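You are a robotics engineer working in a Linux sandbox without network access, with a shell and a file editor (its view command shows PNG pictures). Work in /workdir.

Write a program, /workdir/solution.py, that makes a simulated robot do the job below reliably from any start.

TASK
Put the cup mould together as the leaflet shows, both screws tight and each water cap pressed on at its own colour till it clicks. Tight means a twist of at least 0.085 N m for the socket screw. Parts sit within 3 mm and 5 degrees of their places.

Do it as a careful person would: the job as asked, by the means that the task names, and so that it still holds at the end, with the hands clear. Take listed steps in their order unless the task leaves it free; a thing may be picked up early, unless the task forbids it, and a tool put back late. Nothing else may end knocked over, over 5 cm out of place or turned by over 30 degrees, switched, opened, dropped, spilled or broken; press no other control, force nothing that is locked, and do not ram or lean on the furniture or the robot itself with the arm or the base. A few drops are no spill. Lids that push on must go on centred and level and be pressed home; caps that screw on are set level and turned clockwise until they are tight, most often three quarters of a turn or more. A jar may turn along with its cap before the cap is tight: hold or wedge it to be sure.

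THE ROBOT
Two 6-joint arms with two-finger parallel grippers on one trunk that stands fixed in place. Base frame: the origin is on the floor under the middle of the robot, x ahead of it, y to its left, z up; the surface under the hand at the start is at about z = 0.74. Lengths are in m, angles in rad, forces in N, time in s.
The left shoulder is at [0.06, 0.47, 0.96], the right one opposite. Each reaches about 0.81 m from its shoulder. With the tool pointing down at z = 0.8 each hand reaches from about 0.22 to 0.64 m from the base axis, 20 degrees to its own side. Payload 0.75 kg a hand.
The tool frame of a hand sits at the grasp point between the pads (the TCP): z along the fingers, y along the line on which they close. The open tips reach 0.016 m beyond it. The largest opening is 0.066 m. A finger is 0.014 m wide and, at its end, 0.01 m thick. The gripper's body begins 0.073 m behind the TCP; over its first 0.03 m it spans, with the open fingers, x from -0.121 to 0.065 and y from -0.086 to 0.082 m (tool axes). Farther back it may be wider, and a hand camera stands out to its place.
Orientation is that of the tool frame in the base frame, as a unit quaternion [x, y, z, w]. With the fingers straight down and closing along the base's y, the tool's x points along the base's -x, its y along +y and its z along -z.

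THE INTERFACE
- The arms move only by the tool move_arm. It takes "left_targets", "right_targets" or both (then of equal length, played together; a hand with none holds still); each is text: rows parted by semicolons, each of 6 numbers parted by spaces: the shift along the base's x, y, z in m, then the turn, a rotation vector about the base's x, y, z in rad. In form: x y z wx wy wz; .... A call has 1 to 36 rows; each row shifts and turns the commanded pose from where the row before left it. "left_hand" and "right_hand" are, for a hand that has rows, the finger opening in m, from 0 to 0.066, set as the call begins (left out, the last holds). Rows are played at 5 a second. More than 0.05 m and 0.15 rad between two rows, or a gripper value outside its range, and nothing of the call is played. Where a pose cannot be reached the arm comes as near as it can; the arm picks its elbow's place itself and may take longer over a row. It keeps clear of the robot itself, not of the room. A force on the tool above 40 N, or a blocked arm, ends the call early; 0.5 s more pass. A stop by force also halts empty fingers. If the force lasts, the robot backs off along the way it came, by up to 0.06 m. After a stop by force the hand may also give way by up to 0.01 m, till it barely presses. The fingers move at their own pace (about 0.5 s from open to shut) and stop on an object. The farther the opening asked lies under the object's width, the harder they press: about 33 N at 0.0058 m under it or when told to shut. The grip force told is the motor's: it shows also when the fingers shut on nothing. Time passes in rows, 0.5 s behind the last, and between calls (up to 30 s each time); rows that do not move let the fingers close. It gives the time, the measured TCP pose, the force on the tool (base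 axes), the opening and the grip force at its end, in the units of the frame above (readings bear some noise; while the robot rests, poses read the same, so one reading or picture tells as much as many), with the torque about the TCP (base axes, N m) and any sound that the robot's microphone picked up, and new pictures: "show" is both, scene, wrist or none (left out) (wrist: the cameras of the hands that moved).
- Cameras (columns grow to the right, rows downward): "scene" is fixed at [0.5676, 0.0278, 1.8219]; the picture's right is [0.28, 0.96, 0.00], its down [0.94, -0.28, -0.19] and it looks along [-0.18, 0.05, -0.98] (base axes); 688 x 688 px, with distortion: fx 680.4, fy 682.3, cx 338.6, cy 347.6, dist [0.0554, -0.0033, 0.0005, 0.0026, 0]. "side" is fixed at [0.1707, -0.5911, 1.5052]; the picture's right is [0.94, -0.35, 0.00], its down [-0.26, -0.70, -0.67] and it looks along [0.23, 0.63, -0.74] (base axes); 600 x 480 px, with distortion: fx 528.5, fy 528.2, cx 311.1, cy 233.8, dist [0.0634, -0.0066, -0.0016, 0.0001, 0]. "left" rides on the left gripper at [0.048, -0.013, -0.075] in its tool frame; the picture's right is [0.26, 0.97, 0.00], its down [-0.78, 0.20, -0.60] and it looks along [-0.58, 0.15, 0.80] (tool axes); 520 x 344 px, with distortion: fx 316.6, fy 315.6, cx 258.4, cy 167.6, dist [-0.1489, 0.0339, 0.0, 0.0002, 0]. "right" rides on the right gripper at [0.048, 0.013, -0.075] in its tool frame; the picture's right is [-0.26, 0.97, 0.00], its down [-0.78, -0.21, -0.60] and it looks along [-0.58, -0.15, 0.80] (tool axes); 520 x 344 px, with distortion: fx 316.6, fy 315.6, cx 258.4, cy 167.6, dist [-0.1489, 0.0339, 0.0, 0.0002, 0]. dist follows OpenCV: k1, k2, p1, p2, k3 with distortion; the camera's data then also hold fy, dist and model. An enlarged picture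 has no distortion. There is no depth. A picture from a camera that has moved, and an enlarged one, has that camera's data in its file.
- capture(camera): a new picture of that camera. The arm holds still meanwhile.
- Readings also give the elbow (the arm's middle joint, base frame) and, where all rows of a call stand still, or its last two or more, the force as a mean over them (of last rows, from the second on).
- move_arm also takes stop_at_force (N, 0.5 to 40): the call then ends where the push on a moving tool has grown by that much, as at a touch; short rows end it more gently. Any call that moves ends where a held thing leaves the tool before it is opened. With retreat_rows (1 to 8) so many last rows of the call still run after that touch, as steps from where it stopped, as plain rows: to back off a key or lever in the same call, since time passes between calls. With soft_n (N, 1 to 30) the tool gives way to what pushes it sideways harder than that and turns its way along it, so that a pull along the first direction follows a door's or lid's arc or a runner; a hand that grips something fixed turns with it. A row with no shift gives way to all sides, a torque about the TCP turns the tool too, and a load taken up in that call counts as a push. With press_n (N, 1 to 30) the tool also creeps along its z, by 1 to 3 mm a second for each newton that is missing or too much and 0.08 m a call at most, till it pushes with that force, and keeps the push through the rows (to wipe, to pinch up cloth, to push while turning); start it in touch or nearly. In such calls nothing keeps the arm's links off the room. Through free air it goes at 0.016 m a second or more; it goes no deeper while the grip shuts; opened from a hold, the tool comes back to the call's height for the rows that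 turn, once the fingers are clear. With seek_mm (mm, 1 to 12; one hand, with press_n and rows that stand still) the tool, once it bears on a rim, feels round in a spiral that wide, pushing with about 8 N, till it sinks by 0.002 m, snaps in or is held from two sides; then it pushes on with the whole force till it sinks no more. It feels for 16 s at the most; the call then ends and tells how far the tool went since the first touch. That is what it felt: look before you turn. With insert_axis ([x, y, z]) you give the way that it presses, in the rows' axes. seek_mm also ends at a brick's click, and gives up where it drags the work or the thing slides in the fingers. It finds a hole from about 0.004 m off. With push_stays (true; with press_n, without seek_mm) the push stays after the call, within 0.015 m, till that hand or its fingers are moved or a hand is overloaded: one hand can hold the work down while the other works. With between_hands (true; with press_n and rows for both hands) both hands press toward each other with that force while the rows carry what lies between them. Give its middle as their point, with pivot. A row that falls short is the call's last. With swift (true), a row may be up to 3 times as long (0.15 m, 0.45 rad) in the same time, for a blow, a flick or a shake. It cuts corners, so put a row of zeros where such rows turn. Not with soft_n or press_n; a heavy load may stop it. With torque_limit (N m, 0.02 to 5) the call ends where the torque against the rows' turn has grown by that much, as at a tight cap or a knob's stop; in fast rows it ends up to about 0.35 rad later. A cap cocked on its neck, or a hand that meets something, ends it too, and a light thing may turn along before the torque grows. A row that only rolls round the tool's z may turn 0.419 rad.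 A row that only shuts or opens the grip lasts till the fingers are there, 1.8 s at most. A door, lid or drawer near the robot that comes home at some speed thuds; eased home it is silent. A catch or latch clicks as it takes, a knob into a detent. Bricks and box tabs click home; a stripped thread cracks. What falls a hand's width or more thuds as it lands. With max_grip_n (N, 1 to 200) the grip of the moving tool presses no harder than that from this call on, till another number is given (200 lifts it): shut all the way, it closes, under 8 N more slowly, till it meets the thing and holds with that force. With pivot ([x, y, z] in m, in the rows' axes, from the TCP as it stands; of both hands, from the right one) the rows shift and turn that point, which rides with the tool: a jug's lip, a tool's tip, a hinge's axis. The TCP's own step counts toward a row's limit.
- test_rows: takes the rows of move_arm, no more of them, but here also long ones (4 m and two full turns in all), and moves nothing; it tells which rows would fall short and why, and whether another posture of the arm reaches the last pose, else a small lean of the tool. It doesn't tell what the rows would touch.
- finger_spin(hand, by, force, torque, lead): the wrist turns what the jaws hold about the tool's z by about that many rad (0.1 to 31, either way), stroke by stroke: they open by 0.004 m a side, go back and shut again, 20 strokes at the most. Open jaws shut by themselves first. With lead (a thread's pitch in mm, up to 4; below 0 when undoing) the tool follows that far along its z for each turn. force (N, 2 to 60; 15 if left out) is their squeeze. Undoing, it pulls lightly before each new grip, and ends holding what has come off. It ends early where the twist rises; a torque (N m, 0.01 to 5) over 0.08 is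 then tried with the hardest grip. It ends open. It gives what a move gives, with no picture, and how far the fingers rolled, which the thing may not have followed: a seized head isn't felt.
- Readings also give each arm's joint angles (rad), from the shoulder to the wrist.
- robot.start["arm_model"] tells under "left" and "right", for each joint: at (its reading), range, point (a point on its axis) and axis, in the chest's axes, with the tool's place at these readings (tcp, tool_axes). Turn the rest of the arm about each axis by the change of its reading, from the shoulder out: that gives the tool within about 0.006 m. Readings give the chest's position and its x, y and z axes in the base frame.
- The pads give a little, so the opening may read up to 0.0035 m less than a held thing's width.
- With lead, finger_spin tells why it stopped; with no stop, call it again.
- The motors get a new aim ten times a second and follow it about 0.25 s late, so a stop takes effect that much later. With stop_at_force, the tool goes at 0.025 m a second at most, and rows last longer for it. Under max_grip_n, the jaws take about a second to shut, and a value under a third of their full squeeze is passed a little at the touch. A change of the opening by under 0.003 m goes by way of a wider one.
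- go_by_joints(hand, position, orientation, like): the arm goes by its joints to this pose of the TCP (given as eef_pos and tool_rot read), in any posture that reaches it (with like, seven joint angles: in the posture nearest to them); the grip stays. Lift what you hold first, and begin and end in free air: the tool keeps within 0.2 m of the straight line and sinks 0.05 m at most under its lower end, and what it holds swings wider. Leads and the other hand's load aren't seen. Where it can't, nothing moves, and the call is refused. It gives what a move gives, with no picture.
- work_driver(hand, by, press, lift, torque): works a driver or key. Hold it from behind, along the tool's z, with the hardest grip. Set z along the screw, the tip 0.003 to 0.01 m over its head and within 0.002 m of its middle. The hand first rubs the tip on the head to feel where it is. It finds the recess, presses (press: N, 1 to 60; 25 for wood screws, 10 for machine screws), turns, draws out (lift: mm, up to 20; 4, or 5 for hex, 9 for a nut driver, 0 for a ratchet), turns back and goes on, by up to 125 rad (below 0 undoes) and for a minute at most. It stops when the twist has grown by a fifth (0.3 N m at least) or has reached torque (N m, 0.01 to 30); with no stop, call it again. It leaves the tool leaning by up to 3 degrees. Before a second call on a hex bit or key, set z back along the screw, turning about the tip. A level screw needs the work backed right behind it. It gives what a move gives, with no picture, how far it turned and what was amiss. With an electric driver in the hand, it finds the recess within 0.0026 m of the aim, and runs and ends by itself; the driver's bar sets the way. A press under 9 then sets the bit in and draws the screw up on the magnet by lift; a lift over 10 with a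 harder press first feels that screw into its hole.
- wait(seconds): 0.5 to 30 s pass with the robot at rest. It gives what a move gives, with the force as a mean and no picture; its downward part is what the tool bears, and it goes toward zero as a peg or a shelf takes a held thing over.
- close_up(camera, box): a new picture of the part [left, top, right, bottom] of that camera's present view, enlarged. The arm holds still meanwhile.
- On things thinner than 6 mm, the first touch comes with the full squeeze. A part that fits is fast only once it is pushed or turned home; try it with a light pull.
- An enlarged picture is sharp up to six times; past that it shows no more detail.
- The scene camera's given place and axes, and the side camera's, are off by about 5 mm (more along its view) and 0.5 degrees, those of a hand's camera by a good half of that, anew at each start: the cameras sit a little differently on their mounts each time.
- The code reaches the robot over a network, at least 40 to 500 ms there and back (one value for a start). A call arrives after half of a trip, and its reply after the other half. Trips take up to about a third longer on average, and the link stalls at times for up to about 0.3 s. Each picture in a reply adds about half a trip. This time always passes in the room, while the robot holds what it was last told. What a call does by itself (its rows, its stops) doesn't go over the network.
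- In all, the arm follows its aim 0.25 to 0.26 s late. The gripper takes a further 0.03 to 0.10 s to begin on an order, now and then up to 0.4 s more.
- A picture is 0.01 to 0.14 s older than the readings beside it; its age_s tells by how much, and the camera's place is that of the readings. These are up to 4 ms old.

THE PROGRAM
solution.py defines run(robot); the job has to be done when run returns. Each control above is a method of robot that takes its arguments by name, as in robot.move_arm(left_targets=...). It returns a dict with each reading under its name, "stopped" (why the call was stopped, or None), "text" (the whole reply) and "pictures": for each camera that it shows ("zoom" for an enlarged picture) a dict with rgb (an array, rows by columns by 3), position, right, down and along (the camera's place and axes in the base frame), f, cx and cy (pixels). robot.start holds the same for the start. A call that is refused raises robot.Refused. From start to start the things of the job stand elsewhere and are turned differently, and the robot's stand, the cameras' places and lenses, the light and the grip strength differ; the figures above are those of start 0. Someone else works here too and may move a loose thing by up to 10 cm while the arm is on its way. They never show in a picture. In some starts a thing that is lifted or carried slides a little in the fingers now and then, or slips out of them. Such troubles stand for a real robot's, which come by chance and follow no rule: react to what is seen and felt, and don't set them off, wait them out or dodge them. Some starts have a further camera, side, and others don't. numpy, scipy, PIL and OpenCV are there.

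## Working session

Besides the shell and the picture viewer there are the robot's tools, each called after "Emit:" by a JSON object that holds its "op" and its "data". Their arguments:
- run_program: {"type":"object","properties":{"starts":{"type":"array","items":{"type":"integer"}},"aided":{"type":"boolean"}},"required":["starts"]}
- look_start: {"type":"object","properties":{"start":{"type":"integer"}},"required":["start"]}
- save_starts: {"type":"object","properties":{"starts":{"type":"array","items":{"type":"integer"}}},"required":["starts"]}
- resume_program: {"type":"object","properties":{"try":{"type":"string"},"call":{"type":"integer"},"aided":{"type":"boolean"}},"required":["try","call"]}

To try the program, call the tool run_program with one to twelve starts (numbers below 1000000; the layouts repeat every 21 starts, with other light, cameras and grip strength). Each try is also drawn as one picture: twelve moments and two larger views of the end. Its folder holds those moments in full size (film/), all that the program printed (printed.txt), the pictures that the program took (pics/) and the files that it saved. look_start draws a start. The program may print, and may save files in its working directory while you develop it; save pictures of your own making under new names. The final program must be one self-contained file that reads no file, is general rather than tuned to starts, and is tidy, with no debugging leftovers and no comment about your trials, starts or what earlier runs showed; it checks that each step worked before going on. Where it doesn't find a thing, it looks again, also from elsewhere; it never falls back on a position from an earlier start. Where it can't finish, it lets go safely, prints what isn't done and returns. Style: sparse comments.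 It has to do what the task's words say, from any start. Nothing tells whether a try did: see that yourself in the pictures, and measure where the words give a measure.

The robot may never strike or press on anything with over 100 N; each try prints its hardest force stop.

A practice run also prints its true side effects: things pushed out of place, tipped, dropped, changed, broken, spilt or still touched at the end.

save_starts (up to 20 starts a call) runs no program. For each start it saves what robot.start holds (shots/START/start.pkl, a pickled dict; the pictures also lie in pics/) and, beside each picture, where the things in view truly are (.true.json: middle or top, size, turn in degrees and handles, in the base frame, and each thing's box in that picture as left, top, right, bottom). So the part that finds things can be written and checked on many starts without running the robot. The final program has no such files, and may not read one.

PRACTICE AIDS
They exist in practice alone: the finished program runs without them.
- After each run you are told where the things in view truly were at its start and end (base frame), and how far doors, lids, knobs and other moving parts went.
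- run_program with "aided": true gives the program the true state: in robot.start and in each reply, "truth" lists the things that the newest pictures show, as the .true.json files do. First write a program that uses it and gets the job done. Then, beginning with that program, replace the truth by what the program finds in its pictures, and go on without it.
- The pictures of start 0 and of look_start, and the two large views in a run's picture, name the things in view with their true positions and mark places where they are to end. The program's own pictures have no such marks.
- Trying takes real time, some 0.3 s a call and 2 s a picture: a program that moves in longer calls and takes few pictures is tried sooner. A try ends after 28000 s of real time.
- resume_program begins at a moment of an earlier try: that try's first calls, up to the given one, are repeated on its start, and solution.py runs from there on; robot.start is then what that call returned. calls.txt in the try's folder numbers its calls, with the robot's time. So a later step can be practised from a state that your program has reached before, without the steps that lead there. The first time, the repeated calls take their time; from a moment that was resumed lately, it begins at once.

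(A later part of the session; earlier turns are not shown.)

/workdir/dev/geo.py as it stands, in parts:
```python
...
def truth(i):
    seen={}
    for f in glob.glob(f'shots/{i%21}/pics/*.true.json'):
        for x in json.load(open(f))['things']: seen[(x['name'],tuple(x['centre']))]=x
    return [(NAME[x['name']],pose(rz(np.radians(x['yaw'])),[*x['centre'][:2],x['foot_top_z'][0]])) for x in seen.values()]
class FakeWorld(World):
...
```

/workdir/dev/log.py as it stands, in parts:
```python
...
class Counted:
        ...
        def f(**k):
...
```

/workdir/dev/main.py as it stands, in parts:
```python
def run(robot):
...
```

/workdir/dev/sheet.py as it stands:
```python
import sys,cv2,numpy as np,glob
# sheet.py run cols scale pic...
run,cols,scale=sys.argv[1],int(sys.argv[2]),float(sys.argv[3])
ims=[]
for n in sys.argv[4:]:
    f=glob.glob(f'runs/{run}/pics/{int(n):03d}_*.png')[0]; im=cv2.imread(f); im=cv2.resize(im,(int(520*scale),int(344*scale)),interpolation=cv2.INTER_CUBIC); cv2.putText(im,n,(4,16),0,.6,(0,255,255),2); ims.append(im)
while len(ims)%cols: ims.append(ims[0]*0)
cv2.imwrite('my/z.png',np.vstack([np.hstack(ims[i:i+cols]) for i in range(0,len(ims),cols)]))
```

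```bash
cd /workdir; dev/L 013_start1 | sed -n '/tighten/,$p' | grep -v "top \|locate\|placed" | sed "s/{'name.*'centre'://; s/'size.*'yaw'//; s/'foot_top_z'//; s/'tilt': 0,//; s/ [0-9]*s [0-9]*r//" | cut -c1-120 | awk '/stroke [789]|stroke 10|tighten/{p=1} /stroke [0-6] /{p=0} p' | grep -v "0.834" | head -90
```

```text
[406 p118] tighten left 8.0 [ 37.5 -142.5] [0.0023 0. 0.0351]
[501 p126] stroke 7 65.14 [-0.9 0. -0.1 -4.4 -3.1 -3.6]
[502 p126] shut 0.0077 32.8 [0.15, 0.1, 0.02]
[503 p126] TRUTH  [0.442, 0.038, 0.818], : 128.0,  : [0.806, 0.83]}
[503 p126] 0.0079 [8.0, -9.3, -0.6] [0.24, 0.03, -0.02] [-0.4 -0.4 1.6 -3.3 -1.4 1.4]
[504 p126] TRUTH  [0.442, 0.038, 0.818], : 68.0,  : [0.806, 0.83]}
[504 p126] 0.0079 [-8.3, 8.9, 1.7] [-0.01, -0.21, 0.02] [ 0.2 -0.3 1.5 1.1 2.5 2.7]
[505 p126] TRUTH  [0.442, 0.038, 0.818], : 8.0,  : [0.806, 0.83]}
[505 p126] 0.0079 [-8.0, 7.6, -0.3] [-0.1, -0.24, 0.03] [ 0.7 -0.7 1. 0.3 -3.2 -1.5]
[510 p127] stroke 8 64.82 [-0.2 -0. -0.1 2.7 1.5 -0.2]
[511 p127] shut 0.0076 32.9 [0.14, 0.05, 0.03]
[512 p127] TRUTH  [0.443, 0.039, 0.818], : -29.0,  : [0.806, 0.83]}
[512 p127] 0.0085 [7.5, -7.2, -0.2] [0.08, -0.05, 0.13] [ 0.4 0.4 0.1 -2.2 1.2 14.4]
[513 p127] TRUTH  [0.443, 0.038, 0.818], : -30.0,  : [0.806, 0.83]}
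[513 p127] 0.0085 [-7.0, 7.8, 1.7] [-0.02, -0.2, 0.13] [ 0.9 0.7 0.1 2.6 7.8 12.9]
[514 p127] TRUTH  [0.443, 0.039, 0.818], : -31.0,  : [0.806, 0.83]}
[514 p127] 0.0084 [-6.8, 7.4, 0.6] [-0.07, -0.09, 0.16] [ 3.4 1.5 1.2 -0.3 -4.4 23.3]
[515 p127] TRUTH  [0.442, 0.038, 0.818], : -30.0,  : [0.806, 0.83]}
[520 p128] stroke 9 65.03 [ 0.5 -0.3 -0.2 -1.7 -0.9 -3.8]
[521 p128] shut 0.0086 33.0 [-0.09, -0.12, 0.0]
[522 p128] TRUTH  [0.442, 0.038, 0.818], : -31.0,  : [0.806, 0.83]}
[522 p128] 0.0086 [8.6, -11.0, -3.8] [0.11, 0.07, 0.12] [ 0.5 -0. -0.4 -1.8 1.8 17.5]
[523 p128] TRUTH  [0.442, 0.038, 0.818], : -32.0,  : [0.806, 0.83]}
[523 p128] 0.0088 [-7.9, 7.1, -0.9] [-0.04, -0.11, 0.18] [ 0.4 0.8 0.3 2.7 5.6 16.8]
[524 p128] TRUTH  [0.443, 0.038, 0.818], : -33.0,  : [0.806, 0.83]}
[524 p128] 0.0082 [-9.0, 8.9, -0.4] [-0.24, -0.11, 0.16] [ 1.2 0.1 0.8 7.9 3.8 21.4]
[525 p128] TRUTH  [0.442, 0.038, 0.82], : -33.0, 'tilt': 1, : [0.808, 0.832]}
[526 p128] TRUTH  [0.442, 0.038, 0.818], : -33.0,  : [0.806, 0.83]}
[533 p129] stroke 10 64.71 [-0.1 -0.7 1.8 -6.1 -2.4 -6.9]
[534 p129] shut 0.0 23.7 [0.12, 0.05, 0.03]
[535 p129] 0.0 [7.2, -9.5, 0.0] [0.13, 0.07, 0.01] [-0.7 -2.6 4.4 -6.5 -1.8 0.4]
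[536 p129] 0.0 [-7.3, 6.5, 3.0] [-0.05, -0.1, -0.02] [-0.1 -1.6 4.5 -4.4 -3.8 4. ]
[537 p129] 0.0 [-9.5, 8.9, 3.6] [-0.1, -0.02, 0.09] [-2.8 -3.4 4.3 -2.2 2.6 -0.8]
[545 p130] stroke 11 64.62 [ 0. 0.3 0.5 5. -0.1 1.8]
[546 p130] shut 0.0082 32.7 [-0.03, 0.1, 0.01]
[547 p130] TRUTH  [0.443, 0.038, 0.818], : -34.0,  : [0.806, 0.83]}
[547 p130] 0.0081 [9.6, -10.1, -2.3] [0.14, 0.06, 0.13] [ 1.2 -0.7 1.1 -0.3 4. 25.3]
[548 p130] TRUTH  [0.443, 0.038, 0.818], : -35.0,  : [0.806, 0.83]}
[548 p130] 0.0081 [-8.3, 8.0, 1.3] [-0.02, -0.21, 0.19] [ 0.9 0.5 1.2 2.7 8.6 17.4]
[549 p130] 0.0081 [-7.1, 8.1, 0.2] [-0.17, -0.1, 0.17] [ 2.9 1.1 1.6 2.2 1.1 17.6]
[553 p130] tighten right 8.0 [135. -45.] [0.0023 0. 0.0351]
[644 p138] stroke 7 68.65 [ 0.1 0.4 -0.3 6.8 1.4 -3.3]
[645 p138] TRUTH  [0.444, 0.037, 0.818], : -34.0,  : [0.806, 0.83]}
[645 p138] shut 0.0084 32.4 [-0.17, 0.15, 0.02]
[646 p138] TRUTH  [0.444, 0.037, 0.818], : -33.0,  : [0.806, 0.83]}
[646 p138] TRUTH  [0.478, -0.077, 0.818], : 167.0,  : [0.806, 0.83]}
[646 p138] 0.0084 [0.5, 1.2, 0.3] [0.07, 0.06, -0.01] [-1.5 -2.2 -0.7 -6.2 5.3 0.4]
[647 p138] TRUTH  [0.478, -0.077, 0.818], : 107.0,  : [0.806, 0.83]}
[647 p138] 0.0084 [-10.2, -9.8, 1.5] [0.15, 0.05, 0.03] [-4.3 0.5 -0.9 -0.4 5.6 3.9]
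[648 p138] TRUTH  [0.444, 0.037, 0.818], : -34.0,  : [0.806, 0.83]}
[648 p138] TRUTH  [0.478, -0.077, 0.818], : 47.0,  : [0.806, 0.83]}
[648 p138] 0.0084 [-10.4, -8.1, -0.9] [0.24, -0.04, 0.04] [-3.9 3.1 -0.9 6. -2.3 10.1]
[657 p139] stroke 8 68.03 [ 0.9 0.9 0.1 6.3 -3.3 -2.8]
[658 p139] TRUTH  [0.444, 0.038, 0.818], : -33.0,  : [0.806, 0.83]}
[658 p139] shut 0.0084 33.0 [0.1, -0.11, 0.0]
[659 p139] TRUTH  [0.478, -0.076, 0.818], : 4.0,  : [0.806, 0.83]}
[659 p139] 0.0086 [7.7, 7.2, 0.6] [-0.15, 0.15, 0.12] [-0.9 0.7 -0.3 -1.4 2.6 11.9]
[660 p139] TRUTH  [0.444, 0.038, 0.818], : -34.0,  : [0.806, 0.83]}
[660 p139] TRUTH  [0.478, -0.077, 0.818], : 2.0,  : [0.806, 0.83]}
[660 p139] 0.0086 [-6.8, -6.8, 0.7] [0.11, -0.03, 0.11] [-1.8 2. 0.3 1. -2.4 18.9]
[661 p139] TRUTH  [0.478, -0.077, 0.818], : 1.0,  : [0.806, 0.83]}
[661 p139] 0.0086 [-2.6, -3.6, 0.8] [-0.07, 0.04, 0.14] [-0.3 0.5 -0.5 -4.7 -1.8 17.7]
[669 p140] stroke 9 67.8 [ 0.2 0.1 0.3 -3.7 -5.8 7.2]
[670 p140] shut 0.0088 32.3 [-0.12, 0.17, 0.07]
[671 p140] TRUTH  [0.477, -0.077, 0.818], : -10.0,  : [0.806, 0.83]}
[671 p140] 0.0082 [7.9, 7.3, 1.7] [-0.12, 0.12, 0.02] [-1.4 1. -1.3 -0.7 0.8 6.8]
[672 p140] TRUTH  [0.476, -0.077, 0.818], : -36.0,  : [0.806, 0.83]}
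[672 p140] 0.0088 [-7.8, -8.0, 0.3] [0.2, -0.04, 0.05] [-1.5 1.7 -0.8 2.2 -3.8 8.9]
[673 p140] TEXT | stopped in row 9 (right hand): the held thing left the tool; the commanded pose is now the measured on
Traceback (most recent call last):
 File "solution.py", line 1864, in run
 job.assemble()
 ~~~~~~~~~~~~^^
 File "solution.py", line 1845, in assemble
 self.tighten(screw)
 ~~~~~~~~~~~~^^^^^^^
 File "solution.py", line 1801, in tighten
 arm.go([at(yaw) for yaw in part], free=False, push=2.0 if stroke < 3 else 0.0)
 ~~~~~~^^^^^^^^^^^^^^^^^^^^^^^^^^^^^^^^^^^^^^^^^^^^^^^^^^^^^^^^^^^^^^^^^^^^^^^^
 File "solution.py", line 1014, in go
 self.follow([self.joints(T) for T in poses], opening, free, **options)
 ~~~~~~~~~~~^^^^^^^^^^^^^^^^^^^^^^^^^^^^^^^^^^^^^^^^^^^^^^^^^^^^^^^^^^^
 File "solution.py", line 996, in follow
 self.play(aims + aims[-1:], opening, **options)
 ~~~~~~~~~^^^^^^^^^^^^^^^^^^^^^^^^^^^^^^^^^^^^^^
 File "solution.py", line 983, in play
 raise Trouble(f"the {self.side} arm was stopped: {self.reading['stopped']}")
<run_path>.Trouble: the right arm was stopped: stopped in row 9 (right hand): the held thing left the tool; the commande
```

```bash
cd /workdir; ls runs/013_start1/pics | sed -n '1,6p;240,290p' | grep png | tr '\n' ' '; dev/L 013_start1 | sed -n '/tighten/,$p' | grep "TRUTH" | sed "s/{'name.*'centre'://; s/'size.*'yaw'//; s/'foot_top_z'//; s/'tilt': 0,//; s/ [0-9]*s [0-9]*r//" | awk '{k=($5+0>0.46)?"B":"A"; printf "%s%s ", k, $9}' | tr -d ',' ; echo; dev/L 013_start1 | sed -n '/tighten right/,$p' | grep "locate\|placed\|stroke" | cut -c1-110 | tail -24
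```

```text
000_left.png 000_right.png 000_scene.png 429_right.png 431_right.png 442_right.png 448_left.png 461_left.png 475_left.png 488_left.png 501_left.png 512_left.png 526_left.png 539_left.png 550_left.png 560_left.png 570_left.png 583_left.png 599_right.png 613_right.png 626_right.png 637_right.png 651_right.png 661_right.png 674_right.png 685_right.png 698_right.png 711_right.png A: A: A: A: A: A: A: A: A: A: A: A: A: A: A: A: A: A: A: A: A: A: A: A: A: A: A: A: A'tilt': A: A: A: A: A: A: A: A: A: A: A: A: A: A: A: A: A: A: A'tilt': A: A: A: A: A: A: A: A: A: A: A: A: A: A: A: A: A: A: A: A: A'tilt': A: A: A: A: A: A: A: A: A: A: A: A: A: A: A: A: A: A: A: A: A: A: A: A: A: A: A: A: A: A: A: A: 
[582 p133 1124s 1380r] placed 0.62 [-1.1 -0.4 -0. 5.5 -8.5 -0. ]
[585 p133 1127s 1382r] stroke 2 71.06 [ 0.1 0.7 -0.3 6.6 -0.6 -0.4]
[593 p134 1144s 1415r] locate 428 0.72 [-2.2 0.6 0.9 -0.4 -9.8 -1. ] 2.8
[593 p134 1144s 1415r] placed 0.59 [-0.9 -0.2 -0.5 2.8 -7.6 0. ]
[598 p134 1150s 1422r] stroke 3 70.6 [ 1.9 -0.9 0.2 3.9 -5.6 -3.6]
[606 p135 1166s 1461r] locate 417 0.72 [-0.7 1.5 0.3 5.4 -0.8 4.1] 2.8
[606 p135 1166s 1461r] placed 0.5 [-1.1 -0.5 -0.4 5.2 -9. 0. ]
[608 p135 1168s 1463r] stroke 4 70.16 [ 0.7 0.1 0.2 1.3 1. -10. ]
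[616 p136 1184s 1502r] locate 422 0.76 [-1.6 0.6 -0. 1.9 -6.8 1.3] 2.8
[616 p136 1184s 1502r] placed 0.63 [-0.6 -0.1 -0.6 2.3 -5.2 0. ]
[621 p136 1190s 1509r] stroke 5 69.57 [ 0.7 -0.4 -1.2 -4.3 3.5 4.7]
[629 p137 1206s 1547r] locate 421 0.76 [-1.4 0.2 0.4 2.7 -6.3 1.5] 2.7
[629 p137 1206s 1547r] placed 0.61 [-0.7 -0.2 -0.5 2.7 -5.4 -0. ]
[631 p137 1209s 1548r] stroke 6 69.05 [-0.4 -0.3 0.4 -1.7 5.3 -1.9]
[639 p138 1225s 1584r] locate 434 0.78 [-0.7 1.1 -0. 2.5 0.5 4.1] 2.7
[639 p138 1225s 1584r] placed 0.63 [-0.5 -0.1 -0.4 2.2 -3.4 0. ]
[644 p138 1231s 1588r] stroke 7 68.65 [ 0.1 0.4 -0.3 6.8 1.4 -3.3]
[652 p139 1248s 1619r] locate 434 0.7 [-0.3 1.2 0.5 -1.8 4.1 5.1] 2.7
[652 p139 1248s 1619r] placed 0.56 [-0.4 -0.1 -0.6 2.2 -3.9 0. ]
[657 p139 1254s 1622r] stroke 8 68.03 [ 0.9 0.9 0.1 6.3 -3.3 -2.8]
[665 p140 1270s 1641r] locate 438 0.74 [-0. 0. 0.1 5.7 4.2 1.5] 2.7
[665 p140 1270s 1641r] placed 0.69 [-0.5 -0.1 -0.2 1.4 -3.1 0. ]
[669 p140 1274s 1642r] stroke 9 67.8 [ 0.2 0.1 0.3 -3.7 -5.8 7.2]
 arm.go([at(yaw) for yaw in part], free=False, push=2.0 if stroke < 3 else 0.0)
```

```bash
cd /workdir; python3 dev/sheet.py 013_start1 3 1.0 512 570 583 626 698 711; dev/L 013_start1 | sed -n '/tighten/,$p' | grep "TRUTH" | python3 -c "
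import sys,re
A=[];B=[]
for l in sys.stdin:
    d=eval(l[l.index('{'):]); L=A if d['centre'][0]<.46 else B
    if not L or L[-1]!=d['yaw']: L.append(d['yaw'])
print(A);print(B)"
```

```text
[-67.0, -124.0, 178.0, 119.0, 60.0, 1.0, -58.0, -118.0, -177.0, -176.0, -177.0, -176.0, 125.0, 65.0, 6.0, -53.0, -113.0, -172.0, -173.0, 128.0, 68.0, 7.0, -52.0, -113.0, -173.0, 128.0, 68.0, 8.0, -29.0, -30.0, -31.0, -30.0, -31.0, -32.0, -33.0, -34.0, -35.0, -34.0, -35.0, -34.0, -35.0, -34.0, -33.0, -34.0, -33.0, -34.0, -33.0, -34.0, -33.0, -34.0]
[16.0, 17.0, 16.0, 17.0, 16.0, 17.0, 16.0, 17.0, 16.0, -43.0, -103.0, -161.0, -162.0, -161.0, 141.0, 86.0, 30.0, -27.0, -84.0, -142.0, -143.0, -142.0, 158.0, 99.0, 41.0, 40.0, 41.0, 39.0, -20.0, -78.0, -137.0, 163.0, 104.0, 45.0, -15.0, -74.0, -134.0, 167.0, 107.0, 47.0, 4.0, 2.0, 1.0, -10.0, -36.0]
```

View /workdir/my/z.png

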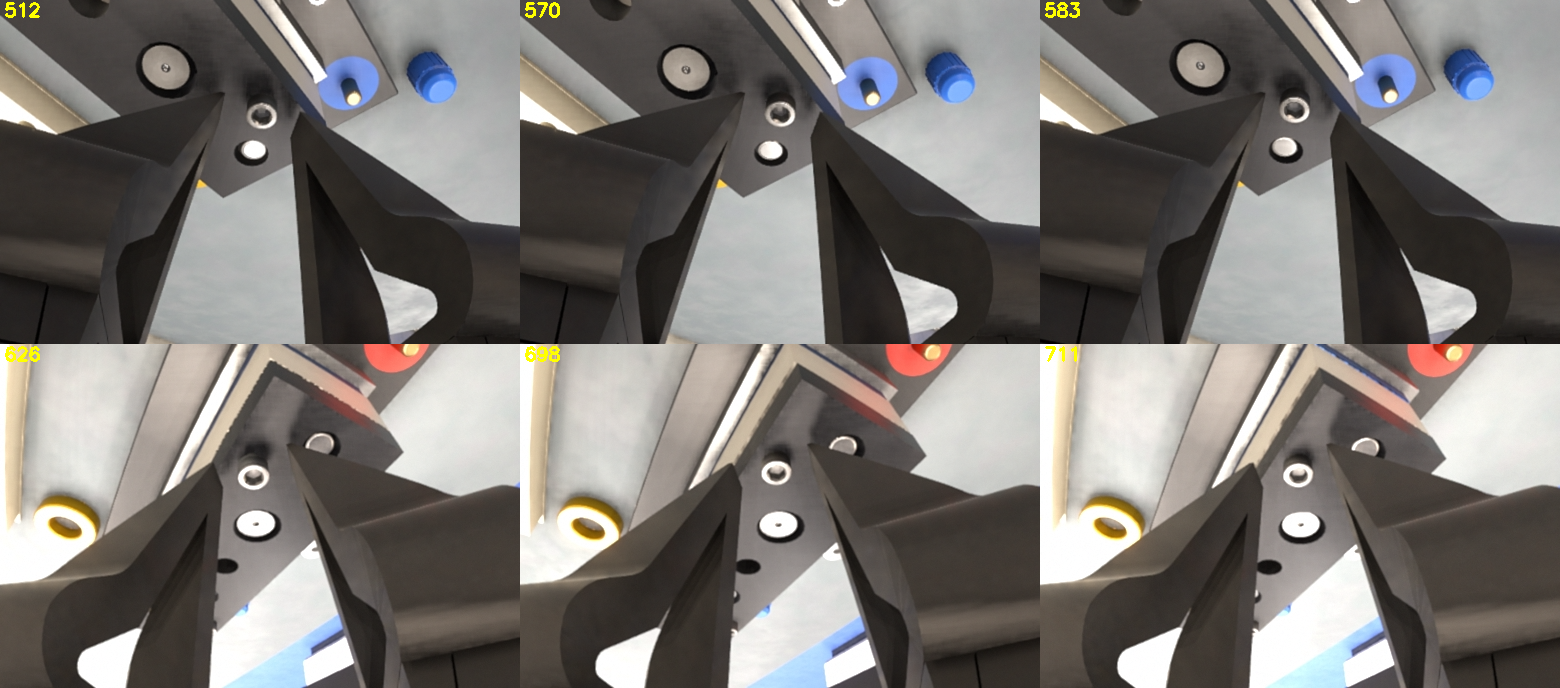

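```bash
cd /workdir; dev/L 013_start2 | sed -n '/\] pillar/,$p' | sed "s/ [0-9]*s [0-9]*r//" | cut -c1-150 | head -50; echo ======; dev/L 013_start0 | sed -n '/\] pillar/,$p' | sed "s/ [0-9]*s [0-9]*r//" | grep -v "still there" | cut -c1-170 | head -40
```

```text
[132 p42] pillar left 22.0 [array([ 0.354, -0.785, 0.026, 0.055, 0.032, 0. ]), array([ 0.003, -0.916, 0.026, 0.055, 0.064, 0. ])] [0.554 0.0346 0.744 
[135 p43] locate 172 0.92 [-0.3 -0.7 0.6 1. -5.1 2.7] 4.4
[135 p43] seen pillar 0.56 [ 0.5 0.1 -0. ]
[137 p44] locate 146 0.91 [-0.2 -0.3 -0.2 0.6 -0.3 0.4] 4.1
[137 p44] seen pillar 0.55 [ 0.5 -0. -0. ]
[142 p44] at grasp 4 [ 0.7 0. 0.1 -9.2 -3.2 -7.7]
[143 p44] gripped 0.0109 25.1 [ 0.6 -0.1 0.1 -9.9 -2.5 -7.4]
[144 p44] lifted 0.011 [6.9, -5.7, -2.5]
[145 p45] in hand 0.43 [0.13 0.19 0.73] [ 0.08 1.05 -0. ]
[147 p46] in hand 0.36 [0.04 0.31 0.46] [ 0.2 1.31 -0. ]
[147 p46] locate 502 0.81 [ 0.7 0.3 0.3 -3.7 1.6 -1.7] 3.4
[149 p47] in hand 0.5 [0.55 0.4 0.14] [ 0.28 1.16 -0. ]
[149 p47] locate 426 0.84 [-0.2 0.5 -0.9 0. 1.3 -1.2] 2.0
[149 p47] hover [-1.06 -0.36 26.1 0.02 0.19 0.1 ]
[151 p47] ready [-0.53 0.41 22.64 -0.09 -0.09 0.27]
[152 p47] touch [ 2.5 -0.15 23.22 -0.07 -0.61 -0.15] [-5.7, 4.8, 4.4]
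[153 p47] rubbed [ 1.8 0.49 22.89 -0.21 -0.09 0.04] [-4.8, 5.2, 4.5]
[154 p48] in hand 0.59 [ 0.84 0.31 -0.31] [ 0.33 1.01 -0. ]
[154 p48] locate 430 0.85 [ 0.1 0. 0.2 -0.2 -1.1 -1.9] 2.3
[154 p48] stuck at [ 2.14 0.48 22.69 -0.12 -0.28 -0.05]
[155 p48] rubbed [-0.24 0.51 21.53 -0.11 0.41 -0.04] [-1.8, 1.6, 7.0]
[156 p49] in hand 0.56 [ 1.08 0.23 -0.19] [ 0.31 1.31 -0. ]
[156 p49] locate 391 0.85 [ 0.3 -0.3 1. -2.7 -0.8 0.5] 1.5
[156 p49] stuck at [ 0.64 0.42 22.6 -0.15 0.57 -0.03]
[157 p49] rubbed [ 0.01 0.96 22.98 -0.25 0.63 -0.07] [-1.0, -1.1, 8.6]
[159 p50] in hand 0.56 [ 1.71 0.11 -0.25] [ 0.27 1.1 -0. ]
[159 p50] locate 408 0.84 [-0.6 -0.3 -0.9 0.5 1.9 -0.3] 1.9
[159 p50] hover [-0.25 0.68 22.41 -0.37 0.12 0.35]
[161 p50] ready [-0.27 0.03 22.42 -0.09 0.11 -0.94]
[162 p50] touch [ 1.68 0.81 21.55 -0.25 -0.56 0.1 ] [1.3, -2.4, 6.6]
[163 p50] rubbed [ 0.71 0.76 21.22 -0.31 -0.33 0.26] [-1.1, 0.0, 8.5]
[164 p51] in hand 0.55 [ 2.02 -0.07 -0.23] [ 0.17 0.82 -0. ]
[164 p51] locate 409 0.84 [ 0.5 -0. 0.9 -2.1 -1.3 1.5] 1.8
[164 p51] stuck at [ 1.54 0.96 22.14 -0.43 -0.74 0.34]
[165 p51] rubbed [ 1.47 1.2 21.95 -0.45 -0.57 0.6 ] [-3.8, 4.3, 9.1]
[166 p52] in hand 0.63 [-0.68 -0.35 -0.32] [-0.01 3.17 -0. ]
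[166 p52] locate 420 0.85 [-0.8 0.2 -0.3 0.9 1.6 -1.3] 1.5
[166 p52] stuck at [-1.95 0.38 21.41 -0.67 1.89 0.54]
[167 p52] rubbed [-1.47 -0.07 21.57 -0.93 1.78 0.64] [-1.3, 1.0, 8.8]
[169 p53] in hand 0.55 [-0.22 -0.25 -0.32] [ 0. 2.76 -0. ]
[169 p53] locate 434 0.82 [ 0.2 -0.1 -0.5 0.7 0.3 -1.7] 2.0
[169 p53] hover [-0.55 0.81 23.45 -0.51 -0.02 0.23]
[171 p53] ready [-0.71 -0.56 22.97 -0.39 -0.25 -1.31]
[172 p53] touch [-1.58 0.22 20.21 0.02 0.14 0.39] [-5.1, 7.1, 1.3]
[173 p53] rubbed [ 1.89 0.63 20.74 -0.04 -0.04 0.86] [-1.8, 1.9, 5.0]
[174 p54] in hand 0.6 [-0.76 -0.27 -0.2 ] [-0.02 3.13 -0. ]
[174 p54] locate 437 0.84 [ 0.4 -0.1 0.4 -0.9 -0.5 -1.5] 2.5
[174 p54] stuck at [ 1.64 0.81 21.23 -0.05 0.28 0.8 ]
[175 p54] rubbed [-1.78 1.16 20.68 -0.08 1.19 1.14] [-4.3, 3.9, 7.3]
[176 p55] in hand 0.51 [-0.54 -0.67 -0.65] [-0.24 3.15 0. ]
======
[150 p50] pillar left 22.0 [array([ 0.044, -0.523, 0.026, 0.055, 0.032, 0. ]), array([ 0.008, -0.785, 0.026, 0.055, 0.064, 0. ])] [0.6046 0.1361 0.744 ] [0.4677 0.1081 0.
[153 p51] locate 349 0.81 [ 0.4 -0.7 0.9 -0.3 -2.2 0.5] 4.0
[153 p51] seen pillar 0.57 [-0.4 0.4 -0. ]
[155 p52] locate 278 0.81 [ 0.4 0.8 -0.3 0.1 -1.4 -0.7] 3.8
[155 p52] seen pillar 0.59 [ 0.4 -0.9 -0. ]
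[157 p52] at grasp 1 [ 0.3 0.1 -0. -5.2 -6.8 -5.4]
[158 p52] gripped 0.0107 32.6 [ 0.7 -0.2 -0.3 -6.8 -9.3 -5.5]
[159 p52] lifted 0.0107 [1.1, 0.1, -4.1]
[160 p53] in hand 0.85 [ 1.32 -0.01 0.16] [-0.03 -0.14 -0. ]
[162 p54] in hand 0.83 [1.3 0.05 0.1 ] [-0.02 0.15 0. ]
[162 p54] locate 570 0.83 [ 0.7 -0.8 0.9 1.2 0.5 0.6] 3.0
[164 p55] in hand 0.83 [ 1.45 0.07 -0.06] [-0.04 0.24 0. ]
[164 p55] locate 490 0.83 [-0.6 0.4 -0.1 1.6 3. 0.6] 2.1
[164 p55] hover [-0.26 0.11 25.21 -0.02 0.16 0.06]
[166 p55] ready [-1.41 -0.04 23.44 -0.12 0.39 0.27]
[167 p55] touch [ 0.06 -0.05 19.05 -0.05 0.1 0.04] [1.9, -0.7, 1.4]
[168 p55] rubbed [ 0.38 0.16 17.26 0.18 -0.01 -0.18] [1.8, -1.8, 4.1]
[169 p56] in hand 0.85 [ 1.46 0. -0.12] [-0.11 0.33 0. ]
[169 p56] locate 434 0.82 [-0. -0.2 0.4 -0.1 1.4 0.7] 2.1
[169 p56] stuck at [ 0.46 -0.09 17.52 0.07 0.1 -0.15]
[170 p56] rubbed [ 0.48 0.42 15.36 0.2 0.11 -0.18] [-0.1, 0.3, -0.5]
[171 p56] down [ 0.81 0.35 -0.5 0.11 -0.02 0.05] [-0.2, -0.4, 4.0]
[172 p56] pressed 6 [ 1.31 0.29 -0.34 0.12 -0.13 -0.02] [-1.3, 1.1, 8.2]
[176 p57] locate 515 0.85 [-0.4 0. -0.2 1.3 0.4 -0.3] 2.6
[176 p57] placed 0.82 [ 0. -0.2 0.6 3.3 4.9 0. ]
[177 p57] pillar left 36.0 [array([ 0.497, -0.654, 0.026, 0.055, 0.032, 0. ]), array([ 0.699, -1.57 , 0.026, 0.055, 0.064, 0. ])] [0.6025 0.0453 0.744 ] [ 0.4679 -0.0359 
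[179 p58] locate 282 0.75 [ 0.7 -0.4 1.2 -0.1 0.4 0.7] 3.8
[179 p58] seen pillar 0.11 [ 2.3 -0.1 0. ]
[179 p58] TROUBLE the pillar is not where it was
[189 p65] missing []
[189 p65] pillar left 36.0 [array([ 0.498, -0.654, 0.026, 0.055, 0.032, 0. ]), array([ 0.697, -1.57 , 0.026, 0.055, 0.064, 0. ])] [0.6025 0.0453 0.744 ] [ 0.4679 -0.0359 
[191 p66] locate 322 0.76 [-0.1 -0.4 0.9 0.6 1.8 -0.2] 3.8
[191 p66] seen pillar 0.1 [-1.3 2.7 -0. ]
[191 p66] TROUBLE the pillar is not where it was
[201 p73] missing []
[201 p73] pillar left 36.0 [array([ 0.497, -0.654, 0.026, 0.055, 0.032, 0. ]), array([ 0.698, -1.57 , 0.026, 0.055, 0.064, 0. ])] [0.6025 0.0453 0.744 ] [ 0.4679 -0.0359 
[203 p74] locate 325 0.76 [-0.2 -0.7 0.2 0.7 1.7 -0.3] 3.8
[203 p74] seen pillar 0.11 [-0.6 2.5 -0. ]
[203 p74] TROUBLE the pillar is not where it was
[213 p81] missing []
```

```bash
cd /workdir; dev/L 013_start8 | sed -n '/\] cavity/,$p' | sed "s/ [0-9]*s [0-9]*r//" | grep -v "still there\|locate\|top " | cut -c1-150 | head -44; echo =====;  dev/L 013_start12 | sed "s/ [0-9]*s [0-9]*r//" | grep -v "still there" | cut -c1-150 | head -24
```

```text
[287 p77] cavity left 22.0 [array([ 1.064, -1.567, 0.066, 0.055, 0.025, 0. ]), array([ 0.667, -1.567, 0.066, 0.055, 0.05 , 0. ])] [0.509 0.3116 0.74 ]
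[289 p78] seen cavity 0.84 [ 0.1 1.2 -0. ]
[291 p79] seen cavity 0.81 [ 0.2 -0.5 -0. ]
[293 p79] at grasp 1 [ 0.1 -1.1 -0.2 0. -10.9 -1.9]
[294 p79] gripped 0.0519 33.5 [ -0.2 -0.9 -0.7 0.7 -10.7 -1.2]
[295 p79] lifted 0.0519 [1.9, 0.5, -9.0]
[296 p80] in hand 0.93 [ 0.13 -0.12 -0.27] [-0.28 -0.08 -0.06]
[298 p81] in hand 0.96 [ 0.04 -0.17 -0.25] [-0.44 -0.06 -0.06]
[300 p82] in hand 0.97 [ 0.02 -0.2 -0.23] [-0.52 -0.05 -0.06]
[300 p82] hover [ 1.49 1.07 46.18 0.03 -0.34 0.39]
[302 p82] ready [-0.67 -1.95 42.52 -0.7 0.3 -0.12]
[303 p82] touch [ 1.17 0.37 39.47 0.22 -0.06 -0.13] [12.4, -9.0, -3.9]
[304 p82] rubbed [-1.36 -1.45 36.38 -0.17 0.47 0.04] [2.9, -1.8, -5.2]
[305 p82] down [ 0.82 3.6 33.25 0.42 -1.09 0.63] [-7.3, 8.9, 12.6]
[306 p82] pressed 6 [ 0.78 4.33 32.86 0.78 -1.26 0.78] [-7.0, 7.6, 14.0]
[307 p82] down [ 0.52 5.72 32.59 0.42 -1.17 1.31] [-17.5, 15.8, 13.2]
[308 p82] pressed 10 [-0. 6.14 32.72 0.07 -1. 1.75] [-1.7, 2.5, 19.5]
[309 p82] down [ 0.77 5.93 33.41 0.16 -1.32 1.72] [-15.5, 13.0, 14.5]
[310 p82] pressed 14 [-2.22 5.75 31.89 -0.04 -0.89 2.04] [-3.6, 3.7, 19.2]
[311 p82] down [-0.37 6.41 31.65 0.23 -1.11 2.16] [-2.8, 7.5, 18.5]
[312 p82] pressed 18 [-2.64 6.19 31.15 -0.27 -0.96 2.26] [-2.7, 5.1, 22.0]
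[313 p82] down [-1.91 7.15 31.27 0.06 -1.27 2.4 ] [-12.9, 14.7, 16.0]
[314 p82] pressed 22 [-3.07 6.93 30.07 -0.57 -1.21 2.77] [0.5, 1.5, 24.5]
[318 p83] placed 0.17 [-0.9 0.1 -2.6 1.4 -7.9 -1.1]
[319 p83] insert left 22.0 [array([ 0.247, -1.044, 0.032, 0.055, 0.038, 0. ]), array([ 8.832, -0.782, 0.032, 0.055, 0.05 , 0. ])] [ 0.4179 -0.0919 0.7
[321 p84] seen insert 0.54 [ 0.5 -0.4 0. ]
[323 p85] seen insert 0.58 [0.6 0.2 0. ]
[328 p85] at grasp 4 [ 0.2 2.3 -2.8 -0.6 -0.1 5. ]
[329 p85] gripped 0.0167 33.1 [-0.2 0.6 -2.8 -6.2 -4.3 2.3]
[330 p85] lifted 0.0167 [-7.4, 9.2, -3.3]
[331 p86] in hand 0.88 [ 0.84 -0.05 0.01] [-0.06 0.23 0. ]
[333 p87] in hand 0.84 [ 0.96 -0.05 -0.09] [-0.1 0.2 0. ]
[335 p88] in hand 0.66 [ 0.1 -0.13 0.14] [-0.29 1.52 0. ]
[335 p88] hover [ 8.25 5.43 55.14 0.09 -1.25 0.74]
[337 p88] ready [ 9.65 6.93 54.35 -0.1 -2.49 0.6 ]
[338 p88] TEXT | stops so far: 1, the hardest at 43 N | stopped in row 14 (left hand): the force on the tool passed its limit at 43 N (the readings ar
[338 p88] TROUBLE the left arm was stopped: stopped in row 14 (left hand): the force on the tool passed its limit at 43 N (the readings are from after
[339 p88] TEXT | stops so far: 1, the hardest at 43 N
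[340 p88] TEXT | stops so far: 1, the hardest at 43 N
[341 p89] in hand 0.83 [-0.56 -0.44 0.31] [-0.58 2.18 0.01]
[342 p89] TEXT | stops so far: 1, the hardest at 43 N
[343 p89] TEXT | stops so far: 1, the hardest at 43 N
[343 p89] lowered [-0.5 0.14 -0.01 0.05 0.15 0.03] [-0.7, 0.2, 4.0]
[344 p89] TEXT | stops so far: 1, the hardest at 43 N
=====
[8 p6] missing ['ring', 'insert', 'core', 'red cap']
[18 p11] locate 864 0.76 [ 15.9 9.3 0. -37.6 28.4 -32.9] 40.0
[18 p11] locate 796 0.87 [-0.6 1. -0.2 3.6 1.2 -0.9] 3.4
[18 p11] locate 706 0.76 [-0.7 -2.2 0.4 -4.4 4.8 -1.7] 2.8
[18 p11] locate 947 0.79 [ 1. -0.2 1.9 -3. 2.2 -1.6] 3.2
[18 p11] locate 198 0.96 [ 0.9 0.6 -1.7 2.9 -0. -1.1] 2.4
[29 p16] locate 907 0.89 [17.6 7.6 -0.9 6.6 16.9 16.1] 40.0
[29 p16] locate 1018 0.92 [-0. 0.6 -0. 5.9 2.1 -0.7] 3.6
[29 p16] locate 766 0.85 [ 0.7 -1.4 0.3 -3.4 -1.1 -0.7] 2.5
[29 p16] locate 888 0.82 [ 0.4 -0.2 1.3 0.9 -0.1 -0.6] 3.0
[29 p16] locate 670 0.85 [ 1. -0.3 -0.6 -2. -2.2 0.9] 1.7
[29 p16] core right 36.0 [array([0.067, 0.523, 0.044, 0.055, 0.036, 0. ]), array([5.427, 1.308, 0.044, 0.055, 0.03 , 0. ])] [ 0.6737 -0.109 0.74 ] [0.
[31 p17] locate 201 0.33 [ 0. 0.8 -0.1 0.9 -0.1 -0.6] 4.5
[31 p17] seen core 0.02 [-1.6 -2.4 -0. ]
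[31 p17] TROUBLE the core is not where it was
[39 p22] missing ['ring', 'core', 'red cap']
[39 p22] TROUBLE the core is not in sight
[44 p27] missing ['ring', 'core', 'red cap']
[44 p27] TROUBLE the core is not in sight
[49 p32] missing ['ring', 'core', 'red cap']
[49 p32] TROUBLE the core is not in sight
[54 p37] missing ['ring', 'core', 'red cap']
[54 p37] TROUBLE the core is not in sight
Traceback (most recent call last):
```

```bash
cd /workdir; cat > dev/sheet.py <<'E'
import sys,cv2,numpy as np,glob
# sheet.py cols scale run:picindex ...   (picindex = pN of the log)
cols,scale=int(sys.argv[1]),float(sys.argv[2])
ims=[]
for a in sys.argv[3:]:
    if ':' in a: run,a=a.split(':')
    fs=sorted((f for f in glob.glob(f'runs/{run}/pics/*.png') if '/000_' not in f),key=lambda f:int(f.split('/')[-1].split('_')[0]))
    im=cv2.imread(fs[int(a)-1]); H,W=int(344*scale),int(520*scale)
    k=min(H/im.shape[0],W/im.shape[1]); im=cv2.resize(im,None,fx=k,fy=k,interpolation=cv2.INTER_AREA if k<1 else cv2.INTER_CUBIC)[:H,:W]; im=np.pad(im,((0,H-im.shape[0]),(0,W-im.shape[1]),(0,0)))
    cv2.putText(im,run[4:]+' '+a,(4,16),0,.55,(0,255,255),2); ims.append(im)
while len(ims)%cols: ims.append(ims[0]*0)
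cv2.imwrite('my/z.png',np.vstack([np.hstack(ims[i:i+cols]) for i in range(0,len(ims),cols)]))
E
python3 dev/sheet.py 3 1.0 013_start2:44 45 47 55 013_start0:58 53 013_start8:82 83 013_start12:17; ls runs/013_start12/pics | head -30 | tr '\n' ' '
```

```text
000_left.json 000_left.png 000_right.json 000_right.png 000_scene.json 000_scene.png 000_side.json 000_side.png 005_scene.json 005_scene.png 006_zoom.json 006_zoom.png 007_zoom.json 007_zoom.png 009_zoom.json 009_zoom.png 010_zoom.json 010_zoom.png 011_zoom.json 011_zoom.png 014_left.json 014_left.png 016_left.json 016_left.png 019_left.json 019_left.png 021_left.json 021_left.png 024_left.json 024_left.png 
```

View /workdir/my/z.png

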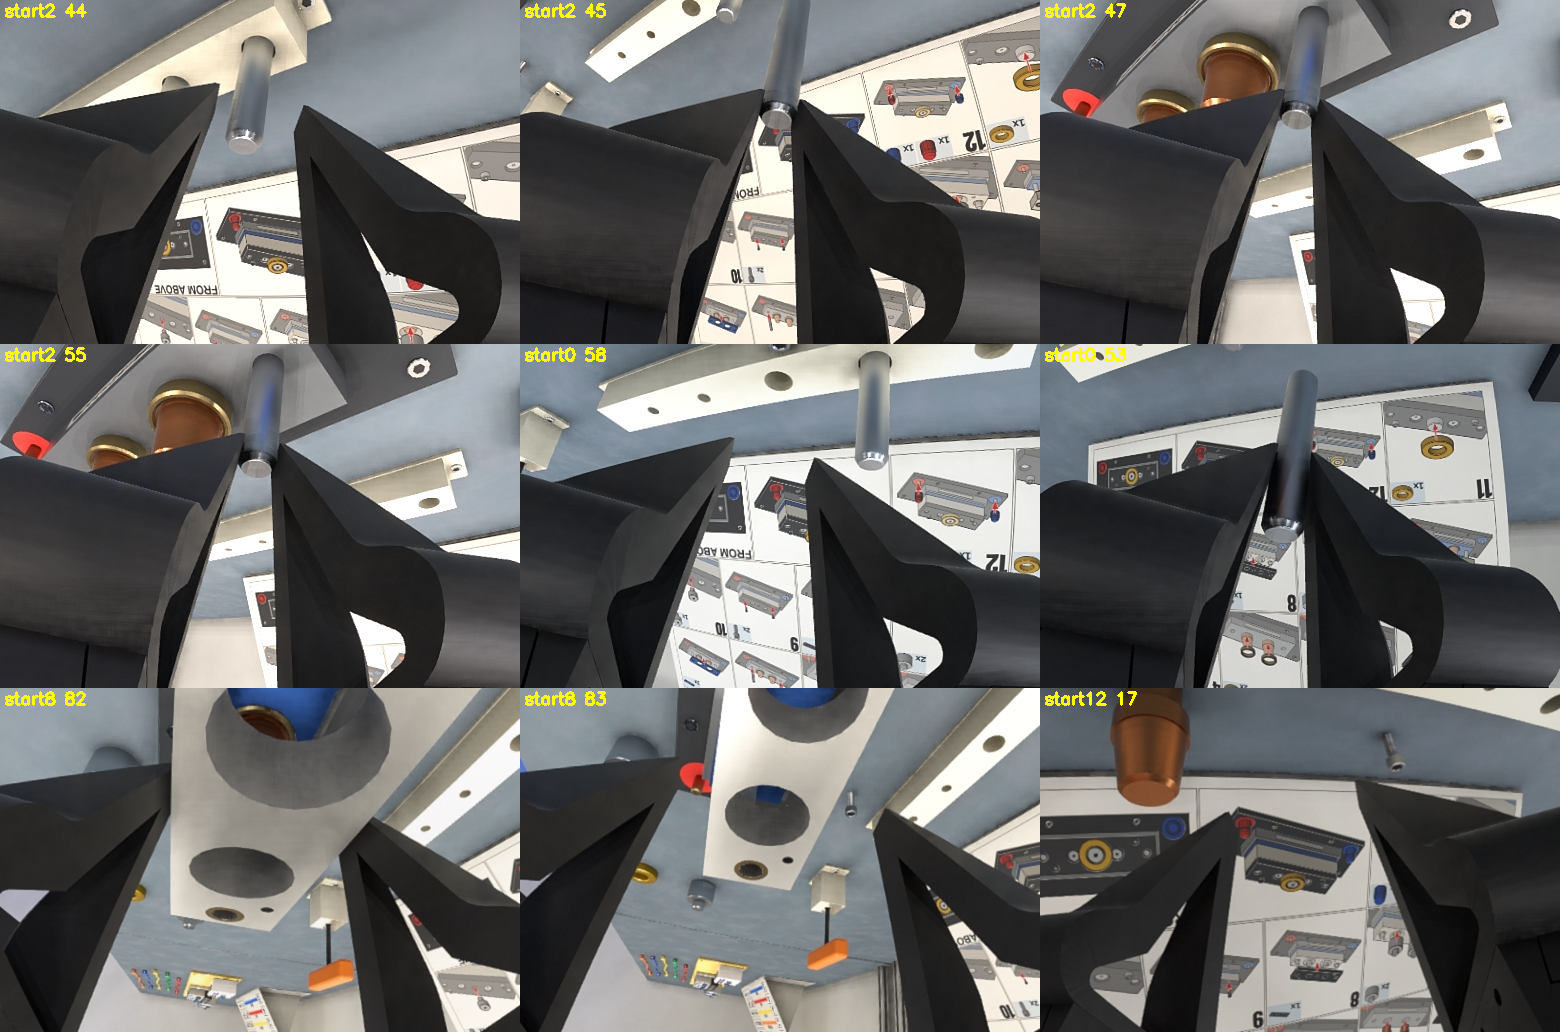

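```bash
cd /workdir; python3 - <<'E'
import cv2,numpy as np,glob
fs=['005_scene','007_zoom','009_zoom','010_zoom','011_zoom']
ims=[cv2.imread(f'runs/013_start12/pics/{f}.png') for f in fs]+[cv2.imread('runs/013_start12/pics/000_side.png')]
ims=[cv2.resize(im,(520,520*im.shape[0]//im.shape[1]),interpolation=cv2.INTER_AREA) for im in ims]; ims=[np.pad(im,((0,520-im.shape[0]),(0,0),(0,0))) for im in ims]
cv2.imwrite('my/z.png',np.vstack([np.hstack(ims[:3]),np.hstack(ims[3:])]))
E
cat runs/013_start12/pics/007_zoom.json | head -c 600
```

```text
{"position": [0.0921, -0.7109, 1.4083], "right": [0.8407, -0.5414, 0.0], "down": [-0.3213, -0.4989, -0.8049], "along": [0.4358, 0.6767, -0.5934], "f": 1654.0, "cx": 612.0, "cy": 384.0, "age_s": 0.084}
```

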